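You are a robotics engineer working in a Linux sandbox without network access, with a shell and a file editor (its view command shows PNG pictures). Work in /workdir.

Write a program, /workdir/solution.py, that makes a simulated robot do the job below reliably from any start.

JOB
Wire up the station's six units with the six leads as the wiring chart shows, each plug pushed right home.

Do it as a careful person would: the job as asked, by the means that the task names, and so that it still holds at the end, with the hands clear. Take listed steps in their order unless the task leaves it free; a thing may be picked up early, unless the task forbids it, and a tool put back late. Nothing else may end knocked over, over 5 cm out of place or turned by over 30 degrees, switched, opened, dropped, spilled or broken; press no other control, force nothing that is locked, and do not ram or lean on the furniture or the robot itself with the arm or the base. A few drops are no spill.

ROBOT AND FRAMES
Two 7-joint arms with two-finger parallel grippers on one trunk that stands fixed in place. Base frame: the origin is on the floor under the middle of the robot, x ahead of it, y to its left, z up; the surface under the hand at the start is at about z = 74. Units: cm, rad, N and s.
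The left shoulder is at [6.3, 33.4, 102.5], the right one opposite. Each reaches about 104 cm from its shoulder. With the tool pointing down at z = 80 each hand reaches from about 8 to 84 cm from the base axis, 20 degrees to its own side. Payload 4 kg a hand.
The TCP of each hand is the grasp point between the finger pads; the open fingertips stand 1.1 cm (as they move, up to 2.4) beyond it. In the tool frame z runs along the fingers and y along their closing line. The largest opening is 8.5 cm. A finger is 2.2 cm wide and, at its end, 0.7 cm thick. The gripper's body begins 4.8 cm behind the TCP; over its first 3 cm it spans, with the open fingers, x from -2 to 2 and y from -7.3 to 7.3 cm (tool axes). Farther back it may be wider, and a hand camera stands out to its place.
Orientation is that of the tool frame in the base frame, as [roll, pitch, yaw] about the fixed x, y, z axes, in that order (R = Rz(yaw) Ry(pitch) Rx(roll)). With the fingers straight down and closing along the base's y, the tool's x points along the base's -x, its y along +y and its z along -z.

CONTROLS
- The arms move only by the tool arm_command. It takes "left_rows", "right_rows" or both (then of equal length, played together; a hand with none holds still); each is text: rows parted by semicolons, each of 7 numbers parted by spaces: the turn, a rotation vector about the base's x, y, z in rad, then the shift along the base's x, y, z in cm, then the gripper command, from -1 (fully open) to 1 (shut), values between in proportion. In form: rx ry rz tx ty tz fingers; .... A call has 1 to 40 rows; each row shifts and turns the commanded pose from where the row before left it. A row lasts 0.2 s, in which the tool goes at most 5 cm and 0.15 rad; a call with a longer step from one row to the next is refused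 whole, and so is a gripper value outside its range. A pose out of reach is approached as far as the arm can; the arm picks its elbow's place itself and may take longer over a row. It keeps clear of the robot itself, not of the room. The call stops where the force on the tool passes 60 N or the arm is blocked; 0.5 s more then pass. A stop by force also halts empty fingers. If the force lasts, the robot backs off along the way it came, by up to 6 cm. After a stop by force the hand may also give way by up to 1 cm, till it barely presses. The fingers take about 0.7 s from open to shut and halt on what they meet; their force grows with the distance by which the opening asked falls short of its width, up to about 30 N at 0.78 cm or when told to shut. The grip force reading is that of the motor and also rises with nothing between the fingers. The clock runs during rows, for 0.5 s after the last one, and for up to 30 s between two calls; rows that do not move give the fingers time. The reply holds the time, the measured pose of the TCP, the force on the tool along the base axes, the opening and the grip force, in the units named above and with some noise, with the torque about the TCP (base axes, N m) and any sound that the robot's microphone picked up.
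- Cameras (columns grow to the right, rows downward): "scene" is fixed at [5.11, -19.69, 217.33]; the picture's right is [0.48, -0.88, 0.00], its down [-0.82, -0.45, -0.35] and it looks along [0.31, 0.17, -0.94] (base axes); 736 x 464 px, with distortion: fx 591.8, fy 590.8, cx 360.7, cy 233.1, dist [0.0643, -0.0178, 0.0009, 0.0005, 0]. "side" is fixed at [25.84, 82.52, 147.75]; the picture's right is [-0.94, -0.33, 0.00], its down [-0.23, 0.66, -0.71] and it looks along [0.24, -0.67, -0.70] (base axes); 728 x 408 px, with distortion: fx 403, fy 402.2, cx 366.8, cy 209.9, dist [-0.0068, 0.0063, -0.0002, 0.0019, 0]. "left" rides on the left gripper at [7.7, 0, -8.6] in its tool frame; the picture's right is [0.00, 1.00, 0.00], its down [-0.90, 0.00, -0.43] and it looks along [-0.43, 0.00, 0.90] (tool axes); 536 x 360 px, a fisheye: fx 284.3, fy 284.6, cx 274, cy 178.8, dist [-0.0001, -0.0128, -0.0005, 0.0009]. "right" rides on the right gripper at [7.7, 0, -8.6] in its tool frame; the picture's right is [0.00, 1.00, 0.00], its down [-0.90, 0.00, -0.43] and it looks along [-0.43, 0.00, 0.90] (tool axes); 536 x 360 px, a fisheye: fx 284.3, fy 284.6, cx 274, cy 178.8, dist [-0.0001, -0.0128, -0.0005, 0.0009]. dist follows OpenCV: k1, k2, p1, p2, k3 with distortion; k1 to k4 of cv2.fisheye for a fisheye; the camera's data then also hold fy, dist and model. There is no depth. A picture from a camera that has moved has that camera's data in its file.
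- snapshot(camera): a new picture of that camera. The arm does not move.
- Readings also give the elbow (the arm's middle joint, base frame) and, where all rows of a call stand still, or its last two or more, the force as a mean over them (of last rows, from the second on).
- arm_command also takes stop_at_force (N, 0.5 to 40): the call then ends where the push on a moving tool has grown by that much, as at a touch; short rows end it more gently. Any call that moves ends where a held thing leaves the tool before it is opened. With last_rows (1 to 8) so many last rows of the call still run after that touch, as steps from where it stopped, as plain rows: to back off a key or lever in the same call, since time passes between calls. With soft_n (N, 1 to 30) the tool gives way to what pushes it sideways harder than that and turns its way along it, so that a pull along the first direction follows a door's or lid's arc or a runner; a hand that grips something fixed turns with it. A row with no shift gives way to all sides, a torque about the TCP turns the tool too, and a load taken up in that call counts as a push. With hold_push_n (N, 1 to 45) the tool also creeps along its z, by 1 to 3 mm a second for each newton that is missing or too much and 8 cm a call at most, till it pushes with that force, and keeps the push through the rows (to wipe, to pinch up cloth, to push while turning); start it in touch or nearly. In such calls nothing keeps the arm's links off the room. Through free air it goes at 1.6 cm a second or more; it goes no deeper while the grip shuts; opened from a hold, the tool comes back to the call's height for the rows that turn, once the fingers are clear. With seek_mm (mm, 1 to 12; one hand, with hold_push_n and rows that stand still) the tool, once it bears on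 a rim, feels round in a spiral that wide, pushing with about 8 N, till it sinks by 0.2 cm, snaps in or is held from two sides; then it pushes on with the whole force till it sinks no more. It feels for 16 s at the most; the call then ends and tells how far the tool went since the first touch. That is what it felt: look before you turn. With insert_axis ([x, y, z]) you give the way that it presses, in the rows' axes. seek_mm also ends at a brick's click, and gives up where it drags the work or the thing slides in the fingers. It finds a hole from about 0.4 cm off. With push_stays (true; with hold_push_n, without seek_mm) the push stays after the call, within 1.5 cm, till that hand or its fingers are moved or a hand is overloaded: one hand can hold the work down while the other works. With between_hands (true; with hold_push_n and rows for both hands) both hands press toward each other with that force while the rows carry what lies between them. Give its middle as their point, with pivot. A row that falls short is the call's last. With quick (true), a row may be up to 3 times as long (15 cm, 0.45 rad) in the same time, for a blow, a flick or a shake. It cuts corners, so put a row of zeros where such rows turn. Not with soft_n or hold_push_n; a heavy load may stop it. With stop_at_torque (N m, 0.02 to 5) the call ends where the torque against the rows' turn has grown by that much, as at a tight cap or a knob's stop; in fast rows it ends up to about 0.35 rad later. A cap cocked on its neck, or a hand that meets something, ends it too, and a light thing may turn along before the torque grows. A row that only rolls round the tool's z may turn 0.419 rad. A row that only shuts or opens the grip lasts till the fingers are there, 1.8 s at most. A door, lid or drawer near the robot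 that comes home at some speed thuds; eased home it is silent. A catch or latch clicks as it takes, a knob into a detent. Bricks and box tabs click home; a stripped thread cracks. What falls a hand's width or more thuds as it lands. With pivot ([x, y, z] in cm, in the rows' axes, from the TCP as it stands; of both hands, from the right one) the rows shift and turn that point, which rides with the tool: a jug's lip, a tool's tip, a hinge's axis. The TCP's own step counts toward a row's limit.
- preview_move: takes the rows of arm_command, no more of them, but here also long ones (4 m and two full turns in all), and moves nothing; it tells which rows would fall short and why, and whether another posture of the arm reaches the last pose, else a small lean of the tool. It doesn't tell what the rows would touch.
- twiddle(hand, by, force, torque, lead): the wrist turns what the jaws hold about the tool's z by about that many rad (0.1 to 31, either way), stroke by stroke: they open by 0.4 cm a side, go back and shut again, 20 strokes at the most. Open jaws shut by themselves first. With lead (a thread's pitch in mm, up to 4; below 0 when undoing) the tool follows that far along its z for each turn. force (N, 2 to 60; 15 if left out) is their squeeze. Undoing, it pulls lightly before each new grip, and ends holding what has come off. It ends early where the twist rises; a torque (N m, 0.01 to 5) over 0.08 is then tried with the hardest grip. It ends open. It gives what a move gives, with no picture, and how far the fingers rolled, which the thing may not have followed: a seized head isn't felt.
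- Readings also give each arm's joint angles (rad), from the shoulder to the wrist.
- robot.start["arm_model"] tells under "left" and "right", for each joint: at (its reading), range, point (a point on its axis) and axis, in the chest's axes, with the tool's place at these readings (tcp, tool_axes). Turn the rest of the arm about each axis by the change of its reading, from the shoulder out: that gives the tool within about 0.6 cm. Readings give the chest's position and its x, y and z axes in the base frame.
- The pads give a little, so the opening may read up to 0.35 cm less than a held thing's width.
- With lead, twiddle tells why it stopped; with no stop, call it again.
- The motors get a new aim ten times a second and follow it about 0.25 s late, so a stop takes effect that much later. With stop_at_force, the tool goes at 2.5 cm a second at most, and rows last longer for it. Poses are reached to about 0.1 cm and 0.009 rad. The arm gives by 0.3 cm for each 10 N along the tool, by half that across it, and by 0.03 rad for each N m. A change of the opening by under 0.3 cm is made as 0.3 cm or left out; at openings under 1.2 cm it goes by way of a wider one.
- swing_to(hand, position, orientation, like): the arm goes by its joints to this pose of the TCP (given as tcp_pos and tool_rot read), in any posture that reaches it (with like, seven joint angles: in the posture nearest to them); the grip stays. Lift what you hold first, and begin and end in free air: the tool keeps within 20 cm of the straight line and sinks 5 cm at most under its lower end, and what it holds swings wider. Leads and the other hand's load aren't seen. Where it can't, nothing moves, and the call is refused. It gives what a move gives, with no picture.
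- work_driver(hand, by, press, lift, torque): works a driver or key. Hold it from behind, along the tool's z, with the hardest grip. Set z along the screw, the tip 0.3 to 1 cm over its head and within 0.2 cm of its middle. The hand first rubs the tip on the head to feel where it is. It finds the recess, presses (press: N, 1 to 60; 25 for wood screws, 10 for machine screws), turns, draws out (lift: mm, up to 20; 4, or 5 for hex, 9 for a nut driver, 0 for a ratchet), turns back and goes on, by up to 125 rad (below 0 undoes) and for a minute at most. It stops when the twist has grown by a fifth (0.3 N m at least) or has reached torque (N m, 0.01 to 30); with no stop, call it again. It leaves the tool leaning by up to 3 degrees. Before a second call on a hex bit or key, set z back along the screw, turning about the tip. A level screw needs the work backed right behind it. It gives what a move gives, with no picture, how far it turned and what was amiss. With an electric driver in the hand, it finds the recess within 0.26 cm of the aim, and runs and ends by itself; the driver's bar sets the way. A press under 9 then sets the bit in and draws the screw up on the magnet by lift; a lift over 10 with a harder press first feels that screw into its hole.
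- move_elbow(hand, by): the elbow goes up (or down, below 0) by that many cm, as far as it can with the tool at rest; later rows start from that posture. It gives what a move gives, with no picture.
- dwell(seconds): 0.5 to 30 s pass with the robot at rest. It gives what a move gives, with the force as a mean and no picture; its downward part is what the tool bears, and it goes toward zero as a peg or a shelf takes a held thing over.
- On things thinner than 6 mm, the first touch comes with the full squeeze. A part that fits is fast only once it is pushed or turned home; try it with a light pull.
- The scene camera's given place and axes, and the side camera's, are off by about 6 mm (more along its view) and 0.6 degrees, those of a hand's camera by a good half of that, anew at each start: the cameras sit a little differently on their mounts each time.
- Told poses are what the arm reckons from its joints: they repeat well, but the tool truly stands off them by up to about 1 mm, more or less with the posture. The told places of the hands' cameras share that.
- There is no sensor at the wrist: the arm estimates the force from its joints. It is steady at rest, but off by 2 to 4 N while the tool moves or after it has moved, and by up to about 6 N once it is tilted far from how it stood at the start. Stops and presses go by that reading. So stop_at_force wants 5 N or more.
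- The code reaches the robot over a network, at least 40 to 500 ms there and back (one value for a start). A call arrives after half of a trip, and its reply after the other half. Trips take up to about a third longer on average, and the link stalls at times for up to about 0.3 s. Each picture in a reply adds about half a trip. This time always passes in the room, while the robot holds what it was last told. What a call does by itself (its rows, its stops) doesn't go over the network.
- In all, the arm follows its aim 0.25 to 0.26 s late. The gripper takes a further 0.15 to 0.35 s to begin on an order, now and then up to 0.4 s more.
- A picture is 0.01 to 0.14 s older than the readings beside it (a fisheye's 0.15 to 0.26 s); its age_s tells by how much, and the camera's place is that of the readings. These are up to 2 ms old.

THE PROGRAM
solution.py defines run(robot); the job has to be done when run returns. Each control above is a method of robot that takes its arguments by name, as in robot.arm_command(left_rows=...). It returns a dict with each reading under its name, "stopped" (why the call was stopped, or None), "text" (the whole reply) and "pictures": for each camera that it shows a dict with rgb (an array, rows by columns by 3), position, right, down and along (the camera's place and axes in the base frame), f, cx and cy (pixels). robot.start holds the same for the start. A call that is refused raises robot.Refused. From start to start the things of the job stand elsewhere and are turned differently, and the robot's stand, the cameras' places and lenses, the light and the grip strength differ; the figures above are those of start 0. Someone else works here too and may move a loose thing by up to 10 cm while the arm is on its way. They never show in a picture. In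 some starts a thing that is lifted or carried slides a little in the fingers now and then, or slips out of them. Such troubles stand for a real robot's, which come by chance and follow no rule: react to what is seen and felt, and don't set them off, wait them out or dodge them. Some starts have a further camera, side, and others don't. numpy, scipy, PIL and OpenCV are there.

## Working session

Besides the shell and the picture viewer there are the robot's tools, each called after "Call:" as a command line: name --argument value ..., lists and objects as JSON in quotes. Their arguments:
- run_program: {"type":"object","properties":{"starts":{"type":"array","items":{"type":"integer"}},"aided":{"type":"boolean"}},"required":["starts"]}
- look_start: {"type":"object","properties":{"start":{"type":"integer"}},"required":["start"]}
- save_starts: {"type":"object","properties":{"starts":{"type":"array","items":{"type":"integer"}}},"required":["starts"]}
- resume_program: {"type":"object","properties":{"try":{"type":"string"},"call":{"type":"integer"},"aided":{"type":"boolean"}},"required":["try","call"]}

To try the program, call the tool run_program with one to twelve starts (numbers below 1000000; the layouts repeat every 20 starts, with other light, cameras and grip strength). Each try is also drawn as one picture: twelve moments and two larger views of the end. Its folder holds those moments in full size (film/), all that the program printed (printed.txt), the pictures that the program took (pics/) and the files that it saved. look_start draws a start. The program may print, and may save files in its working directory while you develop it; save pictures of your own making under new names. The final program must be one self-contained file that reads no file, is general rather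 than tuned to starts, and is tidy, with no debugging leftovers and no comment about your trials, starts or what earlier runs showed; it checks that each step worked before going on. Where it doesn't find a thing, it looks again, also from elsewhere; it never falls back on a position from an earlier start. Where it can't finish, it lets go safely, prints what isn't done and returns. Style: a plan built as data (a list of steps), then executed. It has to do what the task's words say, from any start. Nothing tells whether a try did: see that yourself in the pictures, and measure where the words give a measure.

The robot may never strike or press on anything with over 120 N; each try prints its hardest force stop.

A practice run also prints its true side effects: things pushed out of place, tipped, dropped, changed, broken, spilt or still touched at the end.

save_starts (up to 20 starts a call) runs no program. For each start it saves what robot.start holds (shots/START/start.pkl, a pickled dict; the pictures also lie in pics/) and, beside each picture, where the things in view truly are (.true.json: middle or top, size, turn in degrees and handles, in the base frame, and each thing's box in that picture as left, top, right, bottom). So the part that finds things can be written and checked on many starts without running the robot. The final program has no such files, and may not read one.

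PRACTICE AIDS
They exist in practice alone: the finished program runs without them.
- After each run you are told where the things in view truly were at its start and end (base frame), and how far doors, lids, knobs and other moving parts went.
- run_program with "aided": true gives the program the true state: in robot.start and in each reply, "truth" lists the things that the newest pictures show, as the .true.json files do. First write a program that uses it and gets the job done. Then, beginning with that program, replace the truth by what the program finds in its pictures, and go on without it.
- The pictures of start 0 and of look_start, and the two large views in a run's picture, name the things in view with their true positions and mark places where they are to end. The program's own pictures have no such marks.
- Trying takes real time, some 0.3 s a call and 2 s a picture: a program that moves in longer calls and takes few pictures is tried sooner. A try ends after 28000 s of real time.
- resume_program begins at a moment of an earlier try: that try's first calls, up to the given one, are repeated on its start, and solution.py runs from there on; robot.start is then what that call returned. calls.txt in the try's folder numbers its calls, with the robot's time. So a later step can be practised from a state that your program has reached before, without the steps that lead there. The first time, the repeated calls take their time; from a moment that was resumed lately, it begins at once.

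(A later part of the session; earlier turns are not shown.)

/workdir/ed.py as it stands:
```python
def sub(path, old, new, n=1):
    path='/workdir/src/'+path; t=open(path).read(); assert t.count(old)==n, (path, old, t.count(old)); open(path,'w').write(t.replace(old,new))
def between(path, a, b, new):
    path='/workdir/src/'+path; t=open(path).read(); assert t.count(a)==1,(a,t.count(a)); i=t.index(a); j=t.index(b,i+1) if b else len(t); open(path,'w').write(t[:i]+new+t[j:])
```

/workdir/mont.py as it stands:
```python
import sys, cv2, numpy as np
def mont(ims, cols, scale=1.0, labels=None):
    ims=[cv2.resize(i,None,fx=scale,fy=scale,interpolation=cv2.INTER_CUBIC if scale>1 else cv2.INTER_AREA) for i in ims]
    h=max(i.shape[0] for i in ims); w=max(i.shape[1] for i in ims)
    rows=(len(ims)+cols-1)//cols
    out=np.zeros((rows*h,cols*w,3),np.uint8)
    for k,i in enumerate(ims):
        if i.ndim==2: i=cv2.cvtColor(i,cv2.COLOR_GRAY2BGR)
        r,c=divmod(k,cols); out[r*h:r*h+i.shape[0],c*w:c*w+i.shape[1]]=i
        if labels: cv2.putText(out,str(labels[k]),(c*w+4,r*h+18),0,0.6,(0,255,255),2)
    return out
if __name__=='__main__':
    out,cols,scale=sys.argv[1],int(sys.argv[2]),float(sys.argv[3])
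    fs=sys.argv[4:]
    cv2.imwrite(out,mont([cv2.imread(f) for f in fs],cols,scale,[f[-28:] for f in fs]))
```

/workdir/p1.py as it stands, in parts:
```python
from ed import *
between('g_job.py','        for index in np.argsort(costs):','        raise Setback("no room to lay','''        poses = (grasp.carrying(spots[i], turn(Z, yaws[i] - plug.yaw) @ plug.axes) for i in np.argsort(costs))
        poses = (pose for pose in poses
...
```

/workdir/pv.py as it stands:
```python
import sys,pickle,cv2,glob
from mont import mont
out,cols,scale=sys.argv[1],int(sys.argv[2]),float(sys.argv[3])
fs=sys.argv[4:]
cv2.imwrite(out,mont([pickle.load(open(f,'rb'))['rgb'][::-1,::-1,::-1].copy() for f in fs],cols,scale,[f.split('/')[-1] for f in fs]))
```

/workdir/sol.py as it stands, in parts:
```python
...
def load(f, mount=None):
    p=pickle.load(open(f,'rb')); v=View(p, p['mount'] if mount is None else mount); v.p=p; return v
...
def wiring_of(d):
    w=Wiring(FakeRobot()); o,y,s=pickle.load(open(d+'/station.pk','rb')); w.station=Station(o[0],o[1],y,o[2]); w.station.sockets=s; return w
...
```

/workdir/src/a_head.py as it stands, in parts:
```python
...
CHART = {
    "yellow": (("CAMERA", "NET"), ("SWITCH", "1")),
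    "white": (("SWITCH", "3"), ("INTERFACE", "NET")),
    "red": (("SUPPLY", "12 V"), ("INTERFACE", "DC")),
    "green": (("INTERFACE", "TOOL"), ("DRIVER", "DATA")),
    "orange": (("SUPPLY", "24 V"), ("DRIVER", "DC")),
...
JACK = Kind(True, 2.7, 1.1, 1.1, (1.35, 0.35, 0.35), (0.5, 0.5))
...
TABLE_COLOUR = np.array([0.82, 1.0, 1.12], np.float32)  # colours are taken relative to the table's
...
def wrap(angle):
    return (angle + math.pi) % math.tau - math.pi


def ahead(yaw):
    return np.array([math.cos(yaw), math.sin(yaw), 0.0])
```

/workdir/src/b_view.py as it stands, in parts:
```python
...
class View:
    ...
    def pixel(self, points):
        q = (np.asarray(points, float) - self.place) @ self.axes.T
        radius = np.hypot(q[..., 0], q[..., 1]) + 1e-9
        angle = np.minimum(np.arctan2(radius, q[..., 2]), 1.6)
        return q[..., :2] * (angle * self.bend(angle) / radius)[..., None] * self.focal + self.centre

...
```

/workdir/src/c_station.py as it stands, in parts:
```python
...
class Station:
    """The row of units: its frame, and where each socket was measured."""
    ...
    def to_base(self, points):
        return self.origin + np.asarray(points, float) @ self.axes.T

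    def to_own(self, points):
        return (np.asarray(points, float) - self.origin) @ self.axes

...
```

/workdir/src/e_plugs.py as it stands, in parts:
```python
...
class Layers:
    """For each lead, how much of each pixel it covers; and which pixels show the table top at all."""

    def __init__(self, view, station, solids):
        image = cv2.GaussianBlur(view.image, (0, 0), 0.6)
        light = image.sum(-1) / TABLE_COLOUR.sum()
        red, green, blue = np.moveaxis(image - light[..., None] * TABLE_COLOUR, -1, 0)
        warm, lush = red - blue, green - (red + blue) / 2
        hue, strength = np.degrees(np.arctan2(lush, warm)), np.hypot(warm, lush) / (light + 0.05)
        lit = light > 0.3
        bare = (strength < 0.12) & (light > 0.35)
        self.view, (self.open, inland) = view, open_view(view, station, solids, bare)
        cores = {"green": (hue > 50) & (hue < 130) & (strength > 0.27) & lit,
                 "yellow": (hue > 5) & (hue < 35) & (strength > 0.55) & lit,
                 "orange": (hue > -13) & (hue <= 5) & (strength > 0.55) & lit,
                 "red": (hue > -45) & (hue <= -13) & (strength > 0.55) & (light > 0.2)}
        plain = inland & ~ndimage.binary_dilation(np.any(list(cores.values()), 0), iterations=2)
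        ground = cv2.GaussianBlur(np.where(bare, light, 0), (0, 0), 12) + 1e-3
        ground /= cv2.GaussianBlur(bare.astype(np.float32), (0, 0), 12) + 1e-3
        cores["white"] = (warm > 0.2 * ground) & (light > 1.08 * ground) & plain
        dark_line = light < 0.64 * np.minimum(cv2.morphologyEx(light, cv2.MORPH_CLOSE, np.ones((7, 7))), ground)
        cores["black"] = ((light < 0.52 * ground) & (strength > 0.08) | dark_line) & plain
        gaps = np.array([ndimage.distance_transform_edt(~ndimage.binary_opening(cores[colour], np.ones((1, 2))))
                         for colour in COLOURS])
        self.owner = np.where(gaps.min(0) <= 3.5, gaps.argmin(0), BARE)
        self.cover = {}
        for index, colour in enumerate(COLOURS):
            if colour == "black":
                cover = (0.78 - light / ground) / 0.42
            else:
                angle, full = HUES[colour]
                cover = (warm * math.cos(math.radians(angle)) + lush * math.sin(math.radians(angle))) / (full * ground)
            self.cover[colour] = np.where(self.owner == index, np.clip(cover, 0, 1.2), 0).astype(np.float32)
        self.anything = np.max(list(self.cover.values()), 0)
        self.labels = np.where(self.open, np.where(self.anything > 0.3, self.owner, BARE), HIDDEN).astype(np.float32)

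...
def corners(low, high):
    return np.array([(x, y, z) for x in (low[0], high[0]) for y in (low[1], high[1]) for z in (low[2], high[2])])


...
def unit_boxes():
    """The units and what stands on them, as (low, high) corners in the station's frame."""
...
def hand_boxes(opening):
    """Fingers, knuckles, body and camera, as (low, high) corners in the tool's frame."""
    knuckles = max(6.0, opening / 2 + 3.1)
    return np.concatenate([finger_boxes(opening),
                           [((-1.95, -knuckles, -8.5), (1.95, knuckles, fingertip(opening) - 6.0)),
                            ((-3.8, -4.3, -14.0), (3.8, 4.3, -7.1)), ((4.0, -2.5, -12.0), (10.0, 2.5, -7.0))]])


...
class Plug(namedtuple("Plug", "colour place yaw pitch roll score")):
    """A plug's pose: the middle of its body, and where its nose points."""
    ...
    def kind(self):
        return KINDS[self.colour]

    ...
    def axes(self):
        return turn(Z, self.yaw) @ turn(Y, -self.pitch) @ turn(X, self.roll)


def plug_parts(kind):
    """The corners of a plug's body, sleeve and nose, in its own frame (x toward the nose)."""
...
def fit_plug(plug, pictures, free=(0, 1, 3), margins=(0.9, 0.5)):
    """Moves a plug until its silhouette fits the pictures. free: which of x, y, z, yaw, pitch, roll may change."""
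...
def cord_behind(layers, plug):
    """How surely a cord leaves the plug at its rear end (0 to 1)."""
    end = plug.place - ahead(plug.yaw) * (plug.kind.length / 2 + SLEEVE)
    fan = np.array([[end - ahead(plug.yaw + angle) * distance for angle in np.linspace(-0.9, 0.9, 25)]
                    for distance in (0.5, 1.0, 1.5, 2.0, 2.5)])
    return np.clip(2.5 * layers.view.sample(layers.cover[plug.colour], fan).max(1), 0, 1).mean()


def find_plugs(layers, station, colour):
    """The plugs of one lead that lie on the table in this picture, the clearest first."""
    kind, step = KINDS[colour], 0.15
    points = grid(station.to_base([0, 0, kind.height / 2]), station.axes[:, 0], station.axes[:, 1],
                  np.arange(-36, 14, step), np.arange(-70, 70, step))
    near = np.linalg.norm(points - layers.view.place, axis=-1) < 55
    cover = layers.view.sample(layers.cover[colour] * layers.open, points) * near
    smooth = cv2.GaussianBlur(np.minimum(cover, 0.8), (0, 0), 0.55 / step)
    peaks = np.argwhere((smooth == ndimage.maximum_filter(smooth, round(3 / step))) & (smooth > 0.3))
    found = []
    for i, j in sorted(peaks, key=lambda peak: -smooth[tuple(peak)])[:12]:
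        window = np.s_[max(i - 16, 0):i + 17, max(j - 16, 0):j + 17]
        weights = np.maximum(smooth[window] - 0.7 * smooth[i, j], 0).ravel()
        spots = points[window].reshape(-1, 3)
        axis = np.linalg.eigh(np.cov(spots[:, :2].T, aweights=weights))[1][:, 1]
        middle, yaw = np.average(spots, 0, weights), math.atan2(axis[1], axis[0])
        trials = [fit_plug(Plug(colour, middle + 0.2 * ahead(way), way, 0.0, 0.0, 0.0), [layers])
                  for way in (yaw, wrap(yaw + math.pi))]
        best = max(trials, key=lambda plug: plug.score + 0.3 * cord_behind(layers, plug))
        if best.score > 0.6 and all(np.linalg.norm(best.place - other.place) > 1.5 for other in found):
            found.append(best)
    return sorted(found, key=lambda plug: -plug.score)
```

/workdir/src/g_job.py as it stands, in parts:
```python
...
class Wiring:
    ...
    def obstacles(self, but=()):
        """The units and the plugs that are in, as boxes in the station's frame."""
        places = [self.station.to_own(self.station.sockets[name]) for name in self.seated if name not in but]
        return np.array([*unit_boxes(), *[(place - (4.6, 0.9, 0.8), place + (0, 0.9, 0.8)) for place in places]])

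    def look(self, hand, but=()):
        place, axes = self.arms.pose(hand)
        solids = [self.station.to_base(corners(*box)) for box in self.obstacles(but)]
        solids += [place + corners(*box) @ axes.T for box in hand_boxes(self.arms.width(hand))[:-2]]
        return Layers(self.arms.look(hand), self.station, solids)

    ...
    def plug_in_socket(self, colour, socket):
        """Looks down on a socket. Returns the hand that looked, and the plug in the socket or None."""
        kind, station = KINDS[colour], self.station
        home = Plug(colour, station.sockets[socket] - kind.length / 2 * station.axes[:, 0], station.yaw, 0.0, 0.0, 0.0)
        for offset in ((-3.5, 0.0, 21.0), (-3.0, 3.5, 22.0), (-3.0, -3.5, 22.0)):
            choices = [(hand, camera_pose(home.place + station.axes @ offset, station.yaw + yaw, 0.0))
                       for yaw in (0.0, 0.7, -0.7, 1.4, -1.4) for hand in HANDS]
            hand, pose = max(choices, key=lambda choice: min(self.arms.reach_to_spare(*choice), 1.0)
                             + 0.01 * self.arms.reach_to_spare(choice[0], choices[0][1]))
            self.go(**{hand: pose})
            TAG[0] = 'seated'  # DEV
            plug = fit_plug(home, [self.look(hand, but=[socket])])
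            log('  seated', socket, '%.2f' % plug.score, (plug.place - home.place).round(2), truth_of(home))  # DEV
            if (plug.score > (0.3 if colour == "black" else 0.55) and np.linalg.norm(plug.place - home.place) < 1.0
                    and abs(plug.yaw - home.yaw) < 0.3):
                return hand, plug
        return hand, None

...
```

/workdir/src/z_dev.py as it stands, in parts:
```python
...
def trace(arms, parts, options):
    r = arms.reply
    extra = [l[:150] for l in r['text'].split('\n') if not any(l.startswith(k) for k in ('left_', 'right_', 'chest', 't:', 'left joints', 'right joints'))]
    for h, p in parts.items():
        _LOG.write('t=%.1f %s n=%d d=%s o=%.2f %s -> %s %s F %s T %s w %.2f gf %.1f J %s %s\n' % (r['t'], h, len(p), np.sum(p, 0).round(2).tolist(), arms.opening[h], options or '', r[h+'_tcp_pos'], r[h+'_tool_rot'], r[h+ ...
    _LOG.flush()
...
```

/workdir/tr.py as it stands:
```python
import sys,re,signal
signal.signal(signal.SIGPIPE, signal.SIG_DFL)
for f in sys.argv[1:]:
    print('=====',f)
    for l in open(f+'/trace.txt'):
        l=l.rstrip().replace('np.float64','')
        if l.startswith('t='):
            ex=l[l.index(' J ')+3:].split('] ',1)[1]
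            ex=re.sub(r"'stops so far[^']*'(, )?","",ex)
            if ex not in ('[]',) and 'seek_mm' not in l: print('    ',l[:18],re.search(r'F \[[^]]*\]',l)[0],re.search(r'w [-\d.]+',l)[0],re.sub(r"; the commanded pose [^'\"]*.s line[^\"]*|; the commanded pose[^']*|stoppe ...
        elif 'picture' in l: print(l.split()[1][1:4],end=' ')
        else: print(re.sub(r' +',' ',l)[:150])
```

```bash
cd /workdir; ls runs/024_start40/film | head -20; cat fm.py; for s in 40 41 42 43 44 45 46 47 48 49 50 51; do grep "seated" runs/024_start$s/trace.txt | grep -v picture | tail -12 | grep STOP | cut -c1-70 | tr '\n' ' '; echo; done
```

```text
00_0s.png
01_40s.png
02_77s.png
03_103s.png
04_149s.png
05_187s.png
06_264s.png
07_335s.png
08_463s.png
09_583s.png
10_765s.png
11_818s.png
import cv2,glob,sys
from mont import mont
fs=sorted(glob.glob('runs/%s/film/*'%sys.argv[1]))[:12]
ims=[cv2.imread(f) for f in fs]; h,w=ims[0].shape[:2]
cv2.imwrite('v.png',mont([i[int(h*.35):,int(w*.25):int(w*.8)] for i in ims],4,330/(w*.55),[f[-11:] for f in fs]))
  seated ('DRIVER', 'STOP') 0.61 [ 0.03 -0.07  0.  ]    seated ('STOP LAMP', 'IN') 0.64 [0.06 0.   0.  ]  
  seated ('DRIVER', 'STOP') 0.54 [ 0.16 -0.12  0.  ]    seated ('STOP LAMP', 'IN') 0.66 [ 0.05 -0.04  0.  ]  
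  seated ('DRIVER', 'STOP') 0.50 [ 0.13 -0.07  0.  ]    seated ('STOP LAMP', 'IN') 0.66 [0.12 0.01 0.  ]  
  seated ('DRIVER', 'STOP') 0.50 [ 0.13 -0.1   0.  ]    seated ('STOP LAMP', 'IN') 0.67 [ 0.14 -0.02  0.  ]  
  seated ('DRIVER', 'STOP') 0.48 [ 0.09 -0.07  0.  ]    seated ('STOP LAMP', 'IN') 0.64 [ 0.14 -0.03  0.  ]  
  seated ('DRIVER', 'STOP') 0.55 [ 0.14 -0.02  0.  ]    seated ('STOP LAMP', 'IN') 0.68 [0.1  0.04 0.  ]  
  seated ('DRIVER', 'STOP') 0.57 [ 0.16 -0.04  0.  ]    seated ('STOP LAMP', 'IN') 0.66 [ 0.14 -0.02  0.  ]  
  seated ('DRIVER', 'STOP') 0.51 [ 0.55 -0.23  0.  ]    seated ('STOP LAMP', 'IN') 0.58 [ 0.19 -0.05  0.  ]  
  seated ('DRIVER', 'STOP') 0.49 [ 0.41 -0.17  0.  ]    seated ('STOP LAMP', 'IN') 0.54 [ 0.46 -0.21  0.  ]  
  seated ('DRIVER', 'STOP') 0.50 [ 0.18 -0.07  0.  ]    seated ('STOP LAMP', 'IN') 0.65 [ 0.09 -0.02  0.  ]  
  seated ('DRIVER', 'STOP') 0.49 [ 0.16 -0.07  0.  ]    seated ('STOP LAMP', 'IN') 0.61 [ 0.14 -0.03  0.  ]  
  seated ('DRIVER', 'STOP') 0.60 [0.13 0.02 0.  ]    seated ('STOP LAMP', 'IN') 0.68 [ 0.11 -0.01  0.  ]  
```

```bash
cd /workdir && for s in 42 47 48; do python3 tr.py runs/024_start$s | grep -B13 -A1 SETBACK | cut -c1-140; echo ======; done
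```

```text
049 050 ## white [([-14.6, 38.3], 1.69, 0.76)]
051 052  fit 0.64 0.65
 sleeve 0 12.6
 cord left cost 3.62 open 1.9 [-13.6 29.3 2.6] yaw -1.89
 down [0.06 0.07 0.08]
053  width 0.29
 spot [-14.1 19.7 2.6] yaw -1.67 span 9.8
054      t=291.4 left n=16  F [2.2, -1.1, 1.4] w 0.29 ["row 16: the force "]
055 056 ## white [([-13.3, 29.5], 0.81, 0.89)]
057 058  fit 0.89 0.90
 body left ('SWITCH', '3') cost 0.00 lean 0.0 open 2.9
 down [ 0.07 -0.09 0.07]
059  width 1.4
 SETBACK Setback('the plug does not lie flat')
060 061 ## white [([-13.2, 29.4], 0.81, 0.88)]
--
113 114 ## black [([-15.8, -14.5], 1.82, 0.8), ([-14.0, -46.1], -1.57, 0.78)]
115 116  fit 0.77 0.78
 body right ('STOP LAMP', 'IN') cost 0.03 lean 0.0 open 2.5
 down [ 0.04 -0.04 -0.02]
117  width 1.08
118  seek True [ 0.8 -0.16 -0.15]
119  seated ('STOP LAMP', 'IN') 0.67 [ 0.15 -0.02 0. ]
120 121 ## black [([-15.7, -15.0], 1.73, 0.79)]
122 123  fit 0.80 0.81
 body right ('DRIVER', 'STOP') cost 0.03 lean 0.0 open 2.5
 down [0.07 0.07 0.04]
124  width 1.08
     t=665.0 right n=8  F [-0.4, 1.0, 0.6] w 0.00 ['row 4: the held thing left the tool']
 SETBACK Setback('the lead caught or slipped')
125 126 ## black [([-15.6, -15.3], 1.73, 0.79)]
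======
017 018 019 #### room for yellow []
020 021 ## yellow [([-5.2, 17.6], -1.9, 0.83), ([5.8, 48.1], -1.96, 0.81)]
022 023  fit 0.75 0.75
 body left ('CAMERA', 'NET') cost 0.00 lean 0.0 open 2.9
 down [ 0.04 -0.05 0.04]
024  width 1.47
025  seek False [0.05 0.18 0.04]
     t=149.8 left n=15  F [-3.8, 1.3, 2.1] w 1.47 ["row 9: the force "]
 push False [0.15 0.14 0.08]
026  seek False [ 0.37 -0.08 -0.02]
     t=175.3 left n=15  F [-5.1, 0.8, 1.6] w 1.47 ["row 9: the force "]
 push False [ 0.47 -0.05 -0.07]
027  spot [-9.1 49.5 2.6] yaw -1.46 span 32.1
028  SETBACK Setback('the plug does not go in')
029 030 ## yellow [([-10.2, 26.1], -1.29, 0.82), ([-8.3, 49.2], 2.41, 0.76)]
--
082 083  fit 0.87 0.88
 cord right cost 2.36 open 2.8 [ -6.1 -20.5 2.5] yaw 0.81
 down [0.02 0.08 0.1 ]
084  width 0.27
 spot [-18.2 -29.5 2.5] yaw 1.41 span 16.9
085      t=524.3 right n=16 F [2.4, 1.8, 4.3] w 0.24 ["row 16: the force "]
086 087 #### room for green []
088 089 ## green [([-12.7, -32.9], -1.82, 0.84), ([-4.5, -1.9], 1.28, 0.83)]
090 091  fit 0.80 0.84
 body right ('DRIVER', 'DATA') cost 0.02 lean 0.0 open 3.1
 down [ 0.09 -0.09 0.07]
092  width 1.71
     t=551.7 right n=9  F [0.8, 1.0, -0.3] w 0.00 ['row 9: the held thing left the tool']
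 SETBACK Setback('the lead caught or slipped')
093 094 ## green [([-12.6, -33.0], -1.85, 0.86), ([-4.5, -1.8], 1.28, 0.82)]
======
036  seated ('INTERFACE', 'NET') 0.94 [0.01 0.07 0. ]
037 038 ## white [([-20.5, 36.8], 1.66, 0.91)]
039 040  fit 0.88 0.89
 body left ('SWITCH', '3') cost 0.42 lean 0.0 open 2.9
 down [ 0.13 -0.05 -0.01]
041  width 1.53
042  seek False [ 0.88 -1.02 0.44]
     t=237.6 left n=15  F [-4.6, -0.7, -1.0] w 1.53 ["row 8: the force "]
 push False [ 0.97 -1.15 0.37]
043  seek False [ 0.85 -0.25 0.35]
     t=261.8 left n=15  F [-2.3, -1.8, -1.5] w 1.53 ["row 8: the force "]
 push False [ 0.95 -0.35 0.23]
044  spot [-16. 28.8 3. ] yaw 1.58 span 18.9
045  SETBACK Setback('the plug does not go in')
046 047 ## white [([-16.3, 27.5], 1.16, 0.86)]
======
```

```bash
cd /workdir && python3 - <<'EOF'
import glob,re
for d in sorted(glob.glob('runs/024_*')+glob.glob('runs/010_*')):
    L=[l for l in open(d+'/trace.txt') if re.match(r'  (seek|push|holds|pressed)',l)]
    print(d[5:],' '.join({'seek True':'S','seek Fals':'s','push True':'P','push Fals':'p','holds\n':'h','pressed T':'R','pressed F':'r'}[l[2:11]] for l in L))
EOF
for s in 47 48; do grep -B1 "seated ('DRIVER', 'STOP')\|seated ('STOP LAMP" runs/024_start$s/trace.txt | cut -c1-70; done; python3 tr.py runs/024_start47 | tail -3
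```

```text
010_start21 S S S S S S S s P S S S S
010_start22 S S S S S S S S S S S S
010_start23 S S S S s P S S S S S S S
010_start25 S S S S S S s P S S S S S
010_start28 S S S s p s p S S S s P s p h R S S S S
010_start29 S S S S S S S S S S S S
010_start30 s p h S S S S S S S S S S S
010_start31 S S S S S S S S S S S S
010_start34 S S S S S S S S S S S S
010_start35 S S S S S S S s P S S s P s P
010_start36 S S S S S S S S S S S S
010_start39 S S S S S s p S S S S S S S
024_start40 S S S s p h R S S S S S S S S
024_start41 S S S S S S S S S S S S
024_start42 S S S S S S S S S S S S
024_start43 S S S S S S S S S S S S
024_start44 S S S S S S S s P S S S S
024_start45 S S S S S S S S S S S S
024_start46 S S S S S S S S S S S S
024_start47 s p s p S S s p h R S S S S S S S S S
024_start48 S S S s p s p S S S S S S S S S
024_start49 S S S S S S S S S S s P S
024_start50 S S S S S S s P S S S S S
024_start51 S S S S S S S S S S S S
   picture p131_right_seated.pkl
  seated ('STOP LAMP', 'IN') 0.57 [ 0.14 -0.08  0.  ] 
--
   picture p138_right_seated.pkl
  seated ('DRIVER', 'STOP') 0.52 [ 0.54 -0.28  0.  ] 
--
   picture p165_right_seated.pkl
  seated ('DRIVER', 'STOP') 0.51 [ 0.55 -0.23  0.  ] 
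--
   picture p166_right_seated.pkl
  seated ('STOP LAMP', 'IN') 0.58 [ 0.19 -0.05  0.  ] 
   picture p093_right_seated.pkl
  seated ('STOP LAMP', 'IN') 0.56 [ 0.17 -0.12  0.  ] 
--
   picture p100_right_seated.pkl
  seated ('DRIVER', 'STOP') 0.52 [ 0.39 -0.16  0.  ] 
--
   picture p127_right_seated.pkl
  seated ('DRIVER', 'STOP') 0.49 [ 0.41 -0.17  0.  ] 
--
   picture p128_right_seated.pkl
  seated ('STOP LAMP', 'IN') 0.54 [ 0.46 -0.21  0.  ] 
164  seated ('DRIVER', 'DC') 0.93 [0.16 0.06 0. ]
165  seated ('DRIVER', 'STOP') 0.51 [ 0.55 -0.23 0. ]
166  seated ('STOP LAMP', 'IN') 0.58 [ 0.19 -0.05 0. ]
```

```bash
cd /workdir && cat > cs.py <<'EOF'
# crops round the seated sockets: cs.py run:n:socket ...
exec(open('sol.py').read())
import sys
ims=[];names=[];R=36
for a in sys.argv[1:]:
    d,n,k=a.split(':'); d='runs/'+d; f=glob.glob(d+'/p%03d_*.pkl'%int(n))[0]; v=load(f)
    o,yaw,so=pickle.load(open(d+'/station.pk','rb')); s=so[{'D':('DRIVER','STOP'),'L':('STOP LAMP','IN')}[k]]
    c=v.pixel(s-1.5*X).astype(int); im=v.p['rgb'][c[1]-R:c[1]+R,c[0]-R:c[0]+R]
    im=cv2.resize(im,None,fx=4,fy=4,interpolation=cv2.INTER_CUBIC); im=np.clip((im/255.)**0.6*255,0,255).astype(np.uint8)
    for part in plug_parts(JACK)[:2]:
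        p=(v.pixel(s-1.35*X+part)-c+R+0.5)*4
        cv2.polylines(im,[cv2.convexHull(p.astype(np.int32))],True,(255,0,0),1)
    ims.append(im[::-1,::-1,::-1].copy()); names.append(a[4:])
cv2.imwrite('v.png',mont(ims,4,1,names))
EOF
n40=$(ls runs/024_start40/p*seated* | tail -2 | sed 's/.*\/p\([0-9]*\)_.*/\1/' | tr '\n' ' '); set -- $n40; python3 cs.py 024_start47:165:D 024_start47:166:L 024_start48:127:D 024_start48:128:L 024_start40:$1:D 024_start40:$2:L 024_start48:93:L 024_start47:131:L
```

```text
(no output)
```

View /workdir/v.png

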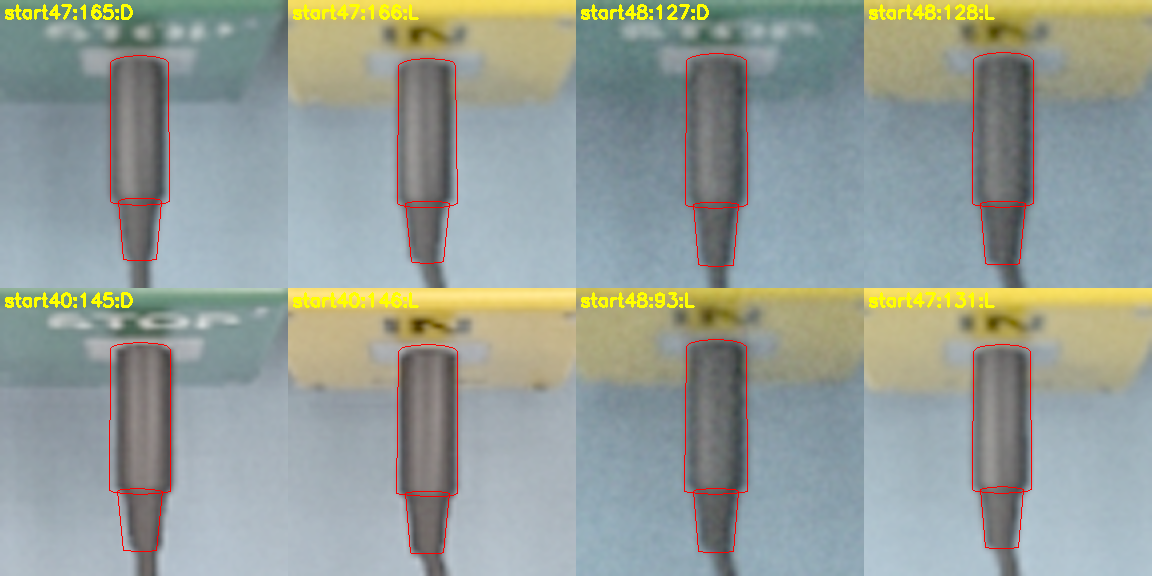

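```bash
cd /workdir && cat sol.py; cat > cs2.py <<'EOF'
exec(open('sol.py').read())
import sys
def layers_of(d,f,sock):
    v=load(f); o,yaw,so=pickle.load(open(d+'/station.pk','rb'))
    st=Station(o[0],o[1],yaw,o[2]); st.sockets=so
    places=[st.to_own(so[n]) for c in CHART.values() for n in c if n!=sock]
    boxes=[*unit_boxes(), *[(p-(4.6,.9,.8),p+(0,.9,.8)) for p in places]]
    solids=[st.to_base(corners(*b)) for b in boxes]+[v.p['tcp']+corners(*b)@v.p['tool'].T for b in hand_boxes(v.p['width'])[:-2]]
    return Layers(v,st,solids),st
if __name__=='sol' and len(sys.argv)>1:
  ims=[];names=[];R=36
  for a in sys.argv[1:]:
    d,n,k=a.split(':'); d='runs/'+d; f=glob.glob(d+'/p%03d_*.pkl'%int(n))[0]
    sock={'D':('DRIVER','STOP'),'L':('STOP LAMP','IN')}[k]
    L,st=layers_of(d,f,sock); s=st.sockets[sock]; v=L.view
    c=v.pixel(s-1.5*X).astype(int); w=np.s_[c[1]-R:c[1]+R,c[0]-R:c[0]+R]
    im=np.stack([L.cover['black'][w]*200,L.open[w]*80.,L.owner[w]*0+L.anything[w]*200],-1).astype(np.uint8)
    im=cv2.resize(im,None,fx=4,fy=4,interpolation=cv2.INTER_NEAREST)
    home=Plug('black',s-1.35*X,st.yaw,0,0,0); pl=fit_plug(home,[L]); print((pl.place-home.place).round(2),pl.yaw,pl.score)
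    for P,col in((home,(255,0,0)),(pl,(255,255,0))):
      for part in plug_parts(JACK)[:2]:
        p=(v.pixel(P.place+part@P.axes.T)-c+R+0.5)*4
        cv2.polylines(im,[cv2.convexHull(p.astype(np.int32))],True,col,1)
    ims.append(im[::-1,::-1,::-1].copy()); names.append(a[4:])
  cv2.imwrite('v.png',mont(ims,4,1,names))
EOF
python3 cs2.py 024_start47:165:D 024_start47:166:L 024_start48:127:D 024_start48:128:L 024_start40:145:D 024_start40:146:L 024_start48:93:L 024_start47:131:L
```

```text
import glob
__name__='sol'
for _f in sorted(glob.glob('/workdir/src/*.py')): exec(compile(open(_f).read(),_f,'exec'))
def load(f, mount=None):
    p=pickle.load(open(f,'rb')); v=View(p, p['mount'] if mount is None else mount); v.p=p; return v
np.set_printoptions(precision=3,suppress=True,linewidth=200)
from mont import mont
class FakeRobot:
    start=pickle.load(open('/workdir/shots/0/start.pkl','rb'))
    class Refused(Exception): pass
    def preview_move(self,**k): return {'text':''}
def wiring_of(d):
    w=Wiring(FakeRobot()); o,y,s=pickle.load(open(d+'/station.pk','rb')); w.station=Station(o[0],o[1],y,o[2]); w.station.sockets=s; return w
def layers_of(w,f,but=()):
    v=load(f); p=v.p
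    solids=[w.station.to_base(corners(*b)) for b in w.obstacles(but)]+[p['tcp']+corners(*b)@p['tool'].T for b in hand_boxes(p['width'])[:-2]]
    return Layers(v,w.station,solids)
PAL=np.array([(90,90,90),(200,170,130),(0,230,255),(255,255,255),(0,0,230),(0,160,0),(0,130,255),(0,0,0)],np.uint8)
def label_img(L): return PAL[L.labels.astype(int)+2][::-1,::-1].copy()
def clutter_img(C,grasps=()):
    im=np.full(C.own.shape+(3,),220,np.uint8); im[C.distance['foreign']==0]=(90,90,90); im[C.distance['thick']==0]=(40,40,40); im[C.own]=(0,0,255)
    for g in grasps:
        for z,c in zip(finger_zones(g),((255,0,0),)):
            k=((C.station.to_own(z.reshape(-1,3))-C.corner)[:,:2]/C.STEP).round().astype(int); im[k[:,0],k[:,1]]=c
    return im[::-1,::-1].copy()
[ 0.55 -0.23  0.  ] -0.10491609495631549 0.5084726259765933
[ 0.19 -0.05  0.  ] -0.05373196821220194 0.5801524262607674
[ 0.41 -0.17  0.  ] -0.06489742769512441 0.49368430663736096
[ 0.46 -0.21  0.  ] -0.08036439210167368 0.5413162873543725
[ 0.03 -0.07  0.  ] 0.010520692687595812 0.6056758105761185
[ 0.06 -0.    0.  ] 0.0057623648294296 0.6420675421154025
[ 0.17 -0.12  0.  ] -0.0535027858526429 0.559750896929205
[ 0.14 -0.08  0.  ] -0.0467968315704681 0.5737803556726793
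```

View /workdir/v.png

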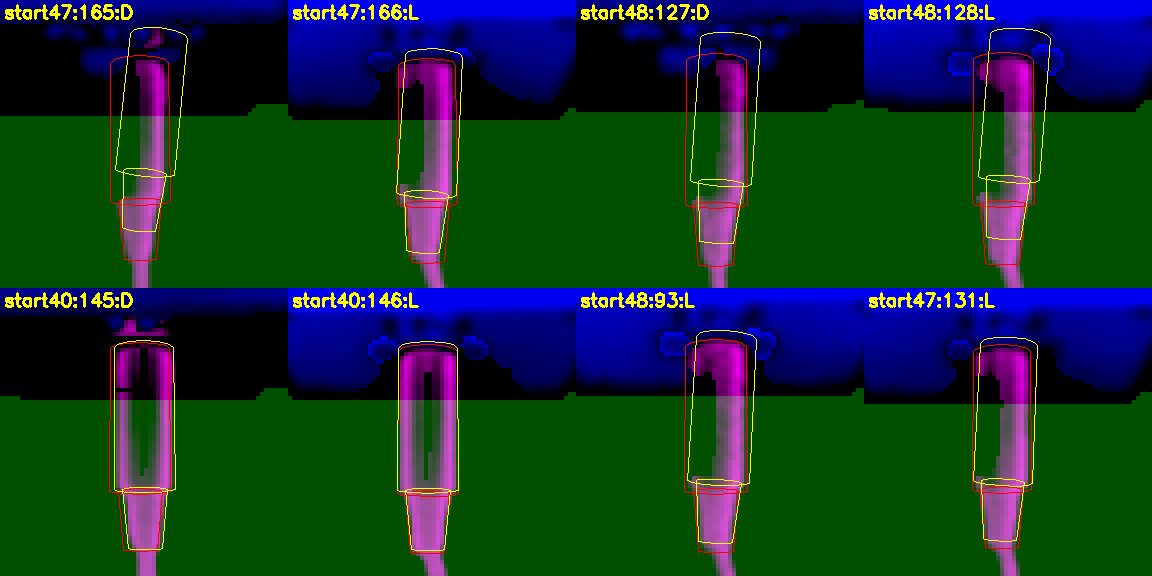

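```bash
cd /workdir && cat > t20.py <<'EOF'
exec(open('sol.py').read())
for d,n,sock in (('024_start47',165,('DRIVER','STOP')),('024_start48',128,('STOP LAMP','IN')),('024_start40',145,('DRIVER','STOP')),('024_start43',0,('DRIVER','STOP'))):
    d='runs/'+d; f=glob.glob(d+'/p%03d_*.pkl'%n)[0] if n else sorted(glob.glob(d+'/p*seated*'))[-2]
    w=wiring_of(d); v=load(f); c=v.pixel(w.station.sockets[sock]-2.1*X).astype(int)
    image=cv2.GaussianBlur(v.image,(0,0),0.6); light=image.sum(-1)/TABLE_COLOUR.sum()
    r,g,b=np.moveaxis(image-light[...,None]*TABLE_COLOUR,-1,0); warm=r-b; lush=g-(r+b)/2
    s=np.s_[c[1],c[0]-11:c[0]+12]
    np.set_printoptions(precision=2)
    print(light[s]); print((warm/(light+0.05))[s]); print()
EOF
python3 t20.py
```

```text
[0.92 0.91 0.92 0.92 0.82 0.58 0.34 0.29 0.34 0.41 0.45 0.46 0.5  0.58 0.65 0.66 0.59 0.48 0.44 0.54 0.67 0.73 0.75]
[ 0.01  0.01  0.01  0.03  0.04  0.04  0.07  0.16  0.23  0.25  0.26  0.26  0.28  0.28  0.29  0.28  0.27  0.24  0.15  0.07  0.03  0.01 -0.  ]

[0.91 0.9  0.88 0.81 0.64 0.41 0.29 0.31 0.37 0.46 0.49 0.5  0.53 0.57 0.59 0.57 0.5  0.45 0.48 0.63 0.76 0.84 0.86]
[0.04 0.05 0.05 0.05 0.05 0.03 0.06 0.17 0.24 0.3  0.27 0.27 0.31 0.33 0.32 0.31 0.25 0.16 0.09 0.06 0.05 0.04 0.03]

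[0.87 0.87 0.8  0.59 0.33 0.27 0.33 0.41 0.49 0.52 0.5  0.5  0.51 0.49 0.42 0.34 0.3  0.39 0.58 0.68 0.7  0.69 0.68]
[ 0.01  0.02  0.03  0.03  0.06  0.17  0.25  0.26  0.26  0.27  0.26  0.26  0.26  0.26  0.27  0.27  0.2   0.09  0.03  0.   -0.02 -0.03 -0.02]

[0.86 0.85 0.86 0.8  0.54 0.31 0.25 0.31 0.39 0.46 0.48 0.49 0.49 0.52 0.53 0.48 0.41 0.34 0.39 0.56 0.7  0.74 0.74]
[-0.01 -0.01  0.01  0.03  0.02  0.03  0.14  0.23  0.27  0.29  0.28  0.27  0.27  0.27  0.28  0.29  0.25  0.18  0.1   0.05  0.02  0.   -0.01]
```

```bash
cd /workdir && python3 - <<'EOF'
from ed import *
sub('e_plugs.py','''    """For each lead, how much of each pixel it covers; and which pixels show the table top at all."""

    def __init__(self, view, station, solids):''','''    """For each lead, how much of each pixel it covers; and which pixels show the table top at all.

    With gloss, grey counts as black: seen from straight above, a black plug is mostly highlight.
    """

    def __init__(self, view, station, solids, gloss=False):''')
sub('e_plugs.py','''        cores["black"] = ((light < 0.52 * ground) & (strength > 0.08) | dark_line) & plain
''','''        grey = gloss * (light < 0.9 * ground) * np.minimum(strength / 0.27, 1)
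        cores["black"] = ((light < 0.52 * ground) & (strength > 0.08) | dark_line | (grey > 0.7)) & plain
''')
sub('e_plugs.py','''                cover = (0.78 - light / ground) / 0.42
''','''                cover = np.maximum((0.78 - light / ground) / 0.42, grey)
''')
EOF
cat > t21.py <<'EOF'
exec(open('sol.py').read())
import re
for d in sorted(glob.glob('runs/024_*')+glob.glob('runs/010_*')):
    w=wiring_of(d); w.seated={n for c in CHART.values() for n in c}; last=None; out=[]
    for l in open(d+'/trace.txt'):
        if 'picture' in l: last=l.split()[1]
        m=re.match(r"  seated (\('[^)]*\))",l)
        if m and 'STOP' in m[1]: out.append((last,eval(m[1])))
    row=[]
    for f,sock in out[-2:]:
        v=load(d+'/'+f); p=v.p
        solids=[w.station.to_base(corners(*b)) for b in w.obstacles([sock])]+[p['tcp']+corners(*b)@p['tool'].T for b in hand_boxes(p['width'])[:-2]]
        home=Plug('black',w.station.sockets[sock]-1.35*X,w.station.yaw,0,0,0)
        for g in (False,True):
            L=Layers(v,w.station,solids,g); pl=fit_plug(home,[L]); row.append('%.2f %5.2f %5.2f'%(pl.score,*(pl.place-home.place)[:2]))
        pl=fit_plug(home._replace(place=home.place+0.5*X),[L]); row.append('(%.2f)'%(pl.place-home.place)[0])
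    print(d[5:],' | '.join(row))
EOF
python3 t21.py
```

```text
010_start21 0.55  0.03  0.01 | 0.89  0.03  0.08 | (0.14) | 0.68  0.05  0.02 | 0.89  0.05  0.01 | (0.16)
010_start22 0.59  0.16  0.06 | 0.87  0.09  0.06 | (0.26) | 0.67  0.11  0.04 | 0.90  0.05  0.04 | (0.22)
010_start23 0.46  0.44 -0.11 | 0.87  0.21  0.06 | (0.39) | 0.56  0.14 -0.10 | 0.87  0.18 -0.01 | (0.36)
010_start25 0.57  0.10 -0.05 | 0.89  0.11 -0.00 | (0.29) | 0.65  0.14 -0.02 | 0.89  0.13 -0.01 | (0.25)
010_start28 0.58  0.15 -0.00 | 0.88  0.12  0.00 | (0.18) | 0.66  0.10  0.03 | 0.89  0.09  0.03 | (0.20)
010_start29 0.53  0.18 -0.09 | 0.88  0.19  0.01 | (0.29) | 0.67  0.17 -0.09 | 0.90  0.15 -0.08 | (0.26)
010_start30 0.56  0.05 -0.02 | 0.89  0.04  0.00 | (0.22) | 0.67  0.03 -0.02 | 0.88  0.03 -0.01 | (0.13)
010_start31 0.63  0.13 -0.01 | 0.89  0.14  0.01 | (0.14) | 0.68  0.11 -0.03 | 0.89  0.15 -0.03 | (0.16)
010_start34 0.50  0.14 -0.10 | 0.88  0.19 -0.00 | (0.31) | 0.57  0.12 -0.11 | 0.89  0.09 -0.02 | (0.20)
010_start35 0.61  0.14  0.02 | 0.87  0.07  0.03 | (0.25) | 0.67  0.11  0.02 | 0.88  0.10  0.03 | (0.28)
010_start36 0.47  0.21 -0.07 | 0.87  0.26  0.04 | (0.44) | 0.57  0.19 -0.04 | 0.87  0.19 -0.01 | (0.43)
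010_start39 0.63  0.18 -0.02 | 0.86  0.06  0.02 | (0.18) | 0.72  0.07 -0.01 | 0.90  0.06  0.00 | (0.06)
024_start40 0.61  0.03 -0.07 | 0.86  0.08 -0.08 | (0.34) | 0.64  0.06 -0.00 | 0.88  0.05 -0.00 | (0.10)
024_start41 0.54  0.16 -0.12 | 0.87  0.12  0.01 | (0.17) | 0.66  0.05 -0.04 | 0.91  0.04 -0.00 | (0.14)
024_start42 0.50  0.13 -0.08 | 0.88  0.09  0.01 | (0.21) | 0.66  0.12  0.01 | 0.90  0.05 -0.01 | (0.15)
024_start43 0.50  0.13 -0.10 | 0.87  0.08 -0.01 | (0.26) | 0.66  0.08 -0.02 | 0.89  0.07 -0.01 | (0.24)
024_start44 0.48  0.10 -0.07 | 0.87  0.07  0.00 | (0.31) | 0.64  0.14 -0.03 | 0.88  0.08 -0.03 | (0.18)
024_start45 0.55  0.13 -0.02 | 0.89  0.11  0.01 | (0.16) | 0.68  0.10  0.04 | 0.88  0.10  0.04 | (0.20)
024_start46 0.57  0.16 -0.04 | 0.87  0.15  0.03 | (0.41) | 0.66  0.14 -0.02 | 0.90  0.11 -0.02 | (0.21)
024_start47 0.51  0.55 -0.23 | 0.82  0.21  0.05 | (0.47) | 0.58  0.19 -0.05 | 0.86  0.18  0.03 | (0.44)
024_start48 0.49  0.41 -0.17 | 0.85  0.19  0.02 | (0.45) | 0.54  0.46 -0.21 | 0.89  0.11  0.00 | (0.27)
024_start49 0.50  0.17 -0.07 | 0.87  0.18  0.02 | (0.44) | 0.65  0.09 -0.02 | 0.88  0.15 -0.02 | (0.33)
024_start50 0.49  0.16 -0.07 | 0.84  0.16 -0.02 | (0.48) | 0.61  0.14 -0.03 | 0.87  0.15 -0.01 | (0.41)
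024_start51 0.60  0.13  0.02 | 0.88  0.14  0.02 | (0.21) | 0.68  0.11 -0.01 | 0.89  0.12 -0.01 | (0.12)
```

```bash
cd /workdir && python3 - <<'EOF'
from ed import *
sub('g_job.py','def look(self, hand, but=()):','def look(self, hand, but=(), gloss=False):')
sub('g_job.py','return Layers(self.arms.look(hand), self.station, solids)','return Layers(self.arms.look(hand), self.station, solids, gloss)')
sub('g_job.py','[self.look(hand, but=[socket])]','[self.look(hand, but=[socket], gloss=colour == "black")]')
sub('g_job.py','''            if (plug.score > (0.3 if colour == "black" else 0.55) and np.linalg.norm(plug.place - home.place) < 1.0
                    and abs(plug.yaw - home.yaw) < 0.3):
''','''            if plug.score > 0.55 and np.linalg.norm(plug.place - home.place) < 1.0 and abs(plug.yaw - home.yaw) < 0.3:
''')
EOF
python3 pv.py v.png 3 1.0 runs/024_start47/p{020,022,023,024,025,026}_*.pkl
```

```text
(no output)
```

View /workdir/v.png

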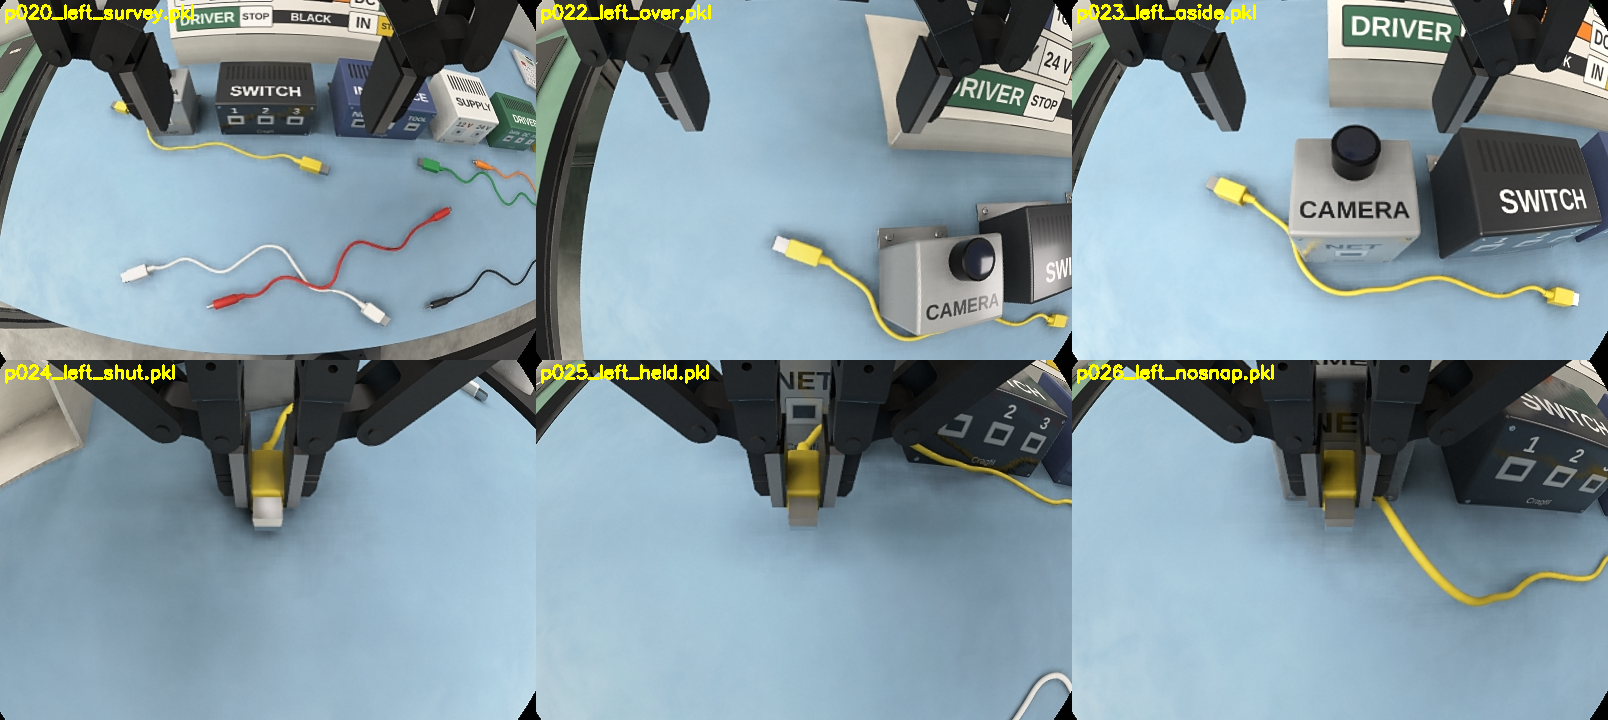

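```bash
cd /workdir && python3 - <<'EOF'
from ed import *
sub('e_plugs.py','def find_plugs(','''def fit_either_way(plug, pictures, **options):
    """Fits a plug of which it is not known which end is its nose."""
    trials = [fit_plug(plug._replace(place=plug.place + 0.2 * ahead(way), yaw=way), pictures, **options)
              for way in (plug.yaw, wrap(plug.yaw + math.pi))]
    return max(trials, key=lambda trial: trial.score + 0.3 * max(cord_behind(layers, trial) for layers in pictures))


def find_plugs(''')
sub('e_plugs.py','''        trials = [fit_plug(Plug(colour, middle + 0.2 * ahead(way), way, 0.0, 0.0, 0.0), [layers])
                  for way in (yaw, wrap(yaw + math.pi))]
        best = max(trials, key=lambda plug: plug.score + 0.3 * cord_behind(layers, plug))
''','''        best = fit_either_way(Plug(colour, middle, yaw, 0.0, 0.0, 0.0), [layers])
''')
EOF
cat > t22.py <<'EOF'
exec(open('sol.py').read())
import sys
for d in sorted(sum([glob.glob('runs/%s*'%r) for r in sys.argv[1:]],[])):
    w=wiring_of(d); ms=[]
    for f in sorted(glob.glob(d+'/plug*.pk')):
        n=int(f[-6:-3]); t,w.seated=pickle.load(open(f,'rb')); pl=Plug(*t)
        if not pl.score: continue
        Ls=[layers_of(w,glob.glob(d+'/p%03d_*.pkl'%k)[0]) for k in (n-1,n)]
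        flat=pl._replace(pitch=0.0,place=np.array([*pl.place[:2],w.station.origin[2]+pl.kind.height/2]))
        tr=[fit_plug(flat._replace(place=flat.place+0.2*ahead(y),yaw=y),Ls,margins=(0.5,)) for y in (pl.yaw,wrap(pl.yaw+math.pi))]
        v=[(t.score,max(cord_behind(L,t) for L in Ls)) for t in tr]
        m=v[0][0]+0.3*v[0][1]-v[1][0]-0.3*v[1][1]; ms.append(m)
        if m<0.12: print(d[5:],n,pl.colour,np.round(v,2).tolist(),round(m,2),flush=True)
    print(d[5:],len(ms),'median %.2f'%np.median(ms),flush=True)
EOF
(python3 t22.py 024 > o1.txt &  python3 t22.py 010 > o2.txt; wait); cat o1.txt o2.txt
```

```text
024_start40 16 median 0.44
024_start41 13 median 0.43
024_start42 19 median 0.40
024_start43 13 median 0.44
024_start44 15 median 0.45
024_start45 16 median 0.43
024_start46 13 median 0.45
024_start47 23 yellow [[0.75, 0.0], [0.89, 1.0]] -0.44
024_start47 39 yellow [[0.78, 0.07], [0.7, 0.0]] 0.11
024_start47 19 median 0.40
024_start48 13 median 0.42
024_start49 12 median 0.46
024_start50 15 median 0.45
024_start51 13 median 0.43
010_start21 13 median 0.46
010_start22 34 median 0.34
010_start23 13 median 0.44
010_start25 19 median 0.43
010_start28 14 median 0.44
010_start29 12 median 0.45
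010_start30 15 median 0.45
010_start31 13 median 0.43
010_start34 12 median 0.42
010_start35 14 median 0.43
010_start36 13 median 0.44
010_start39 14 median 0.46
```

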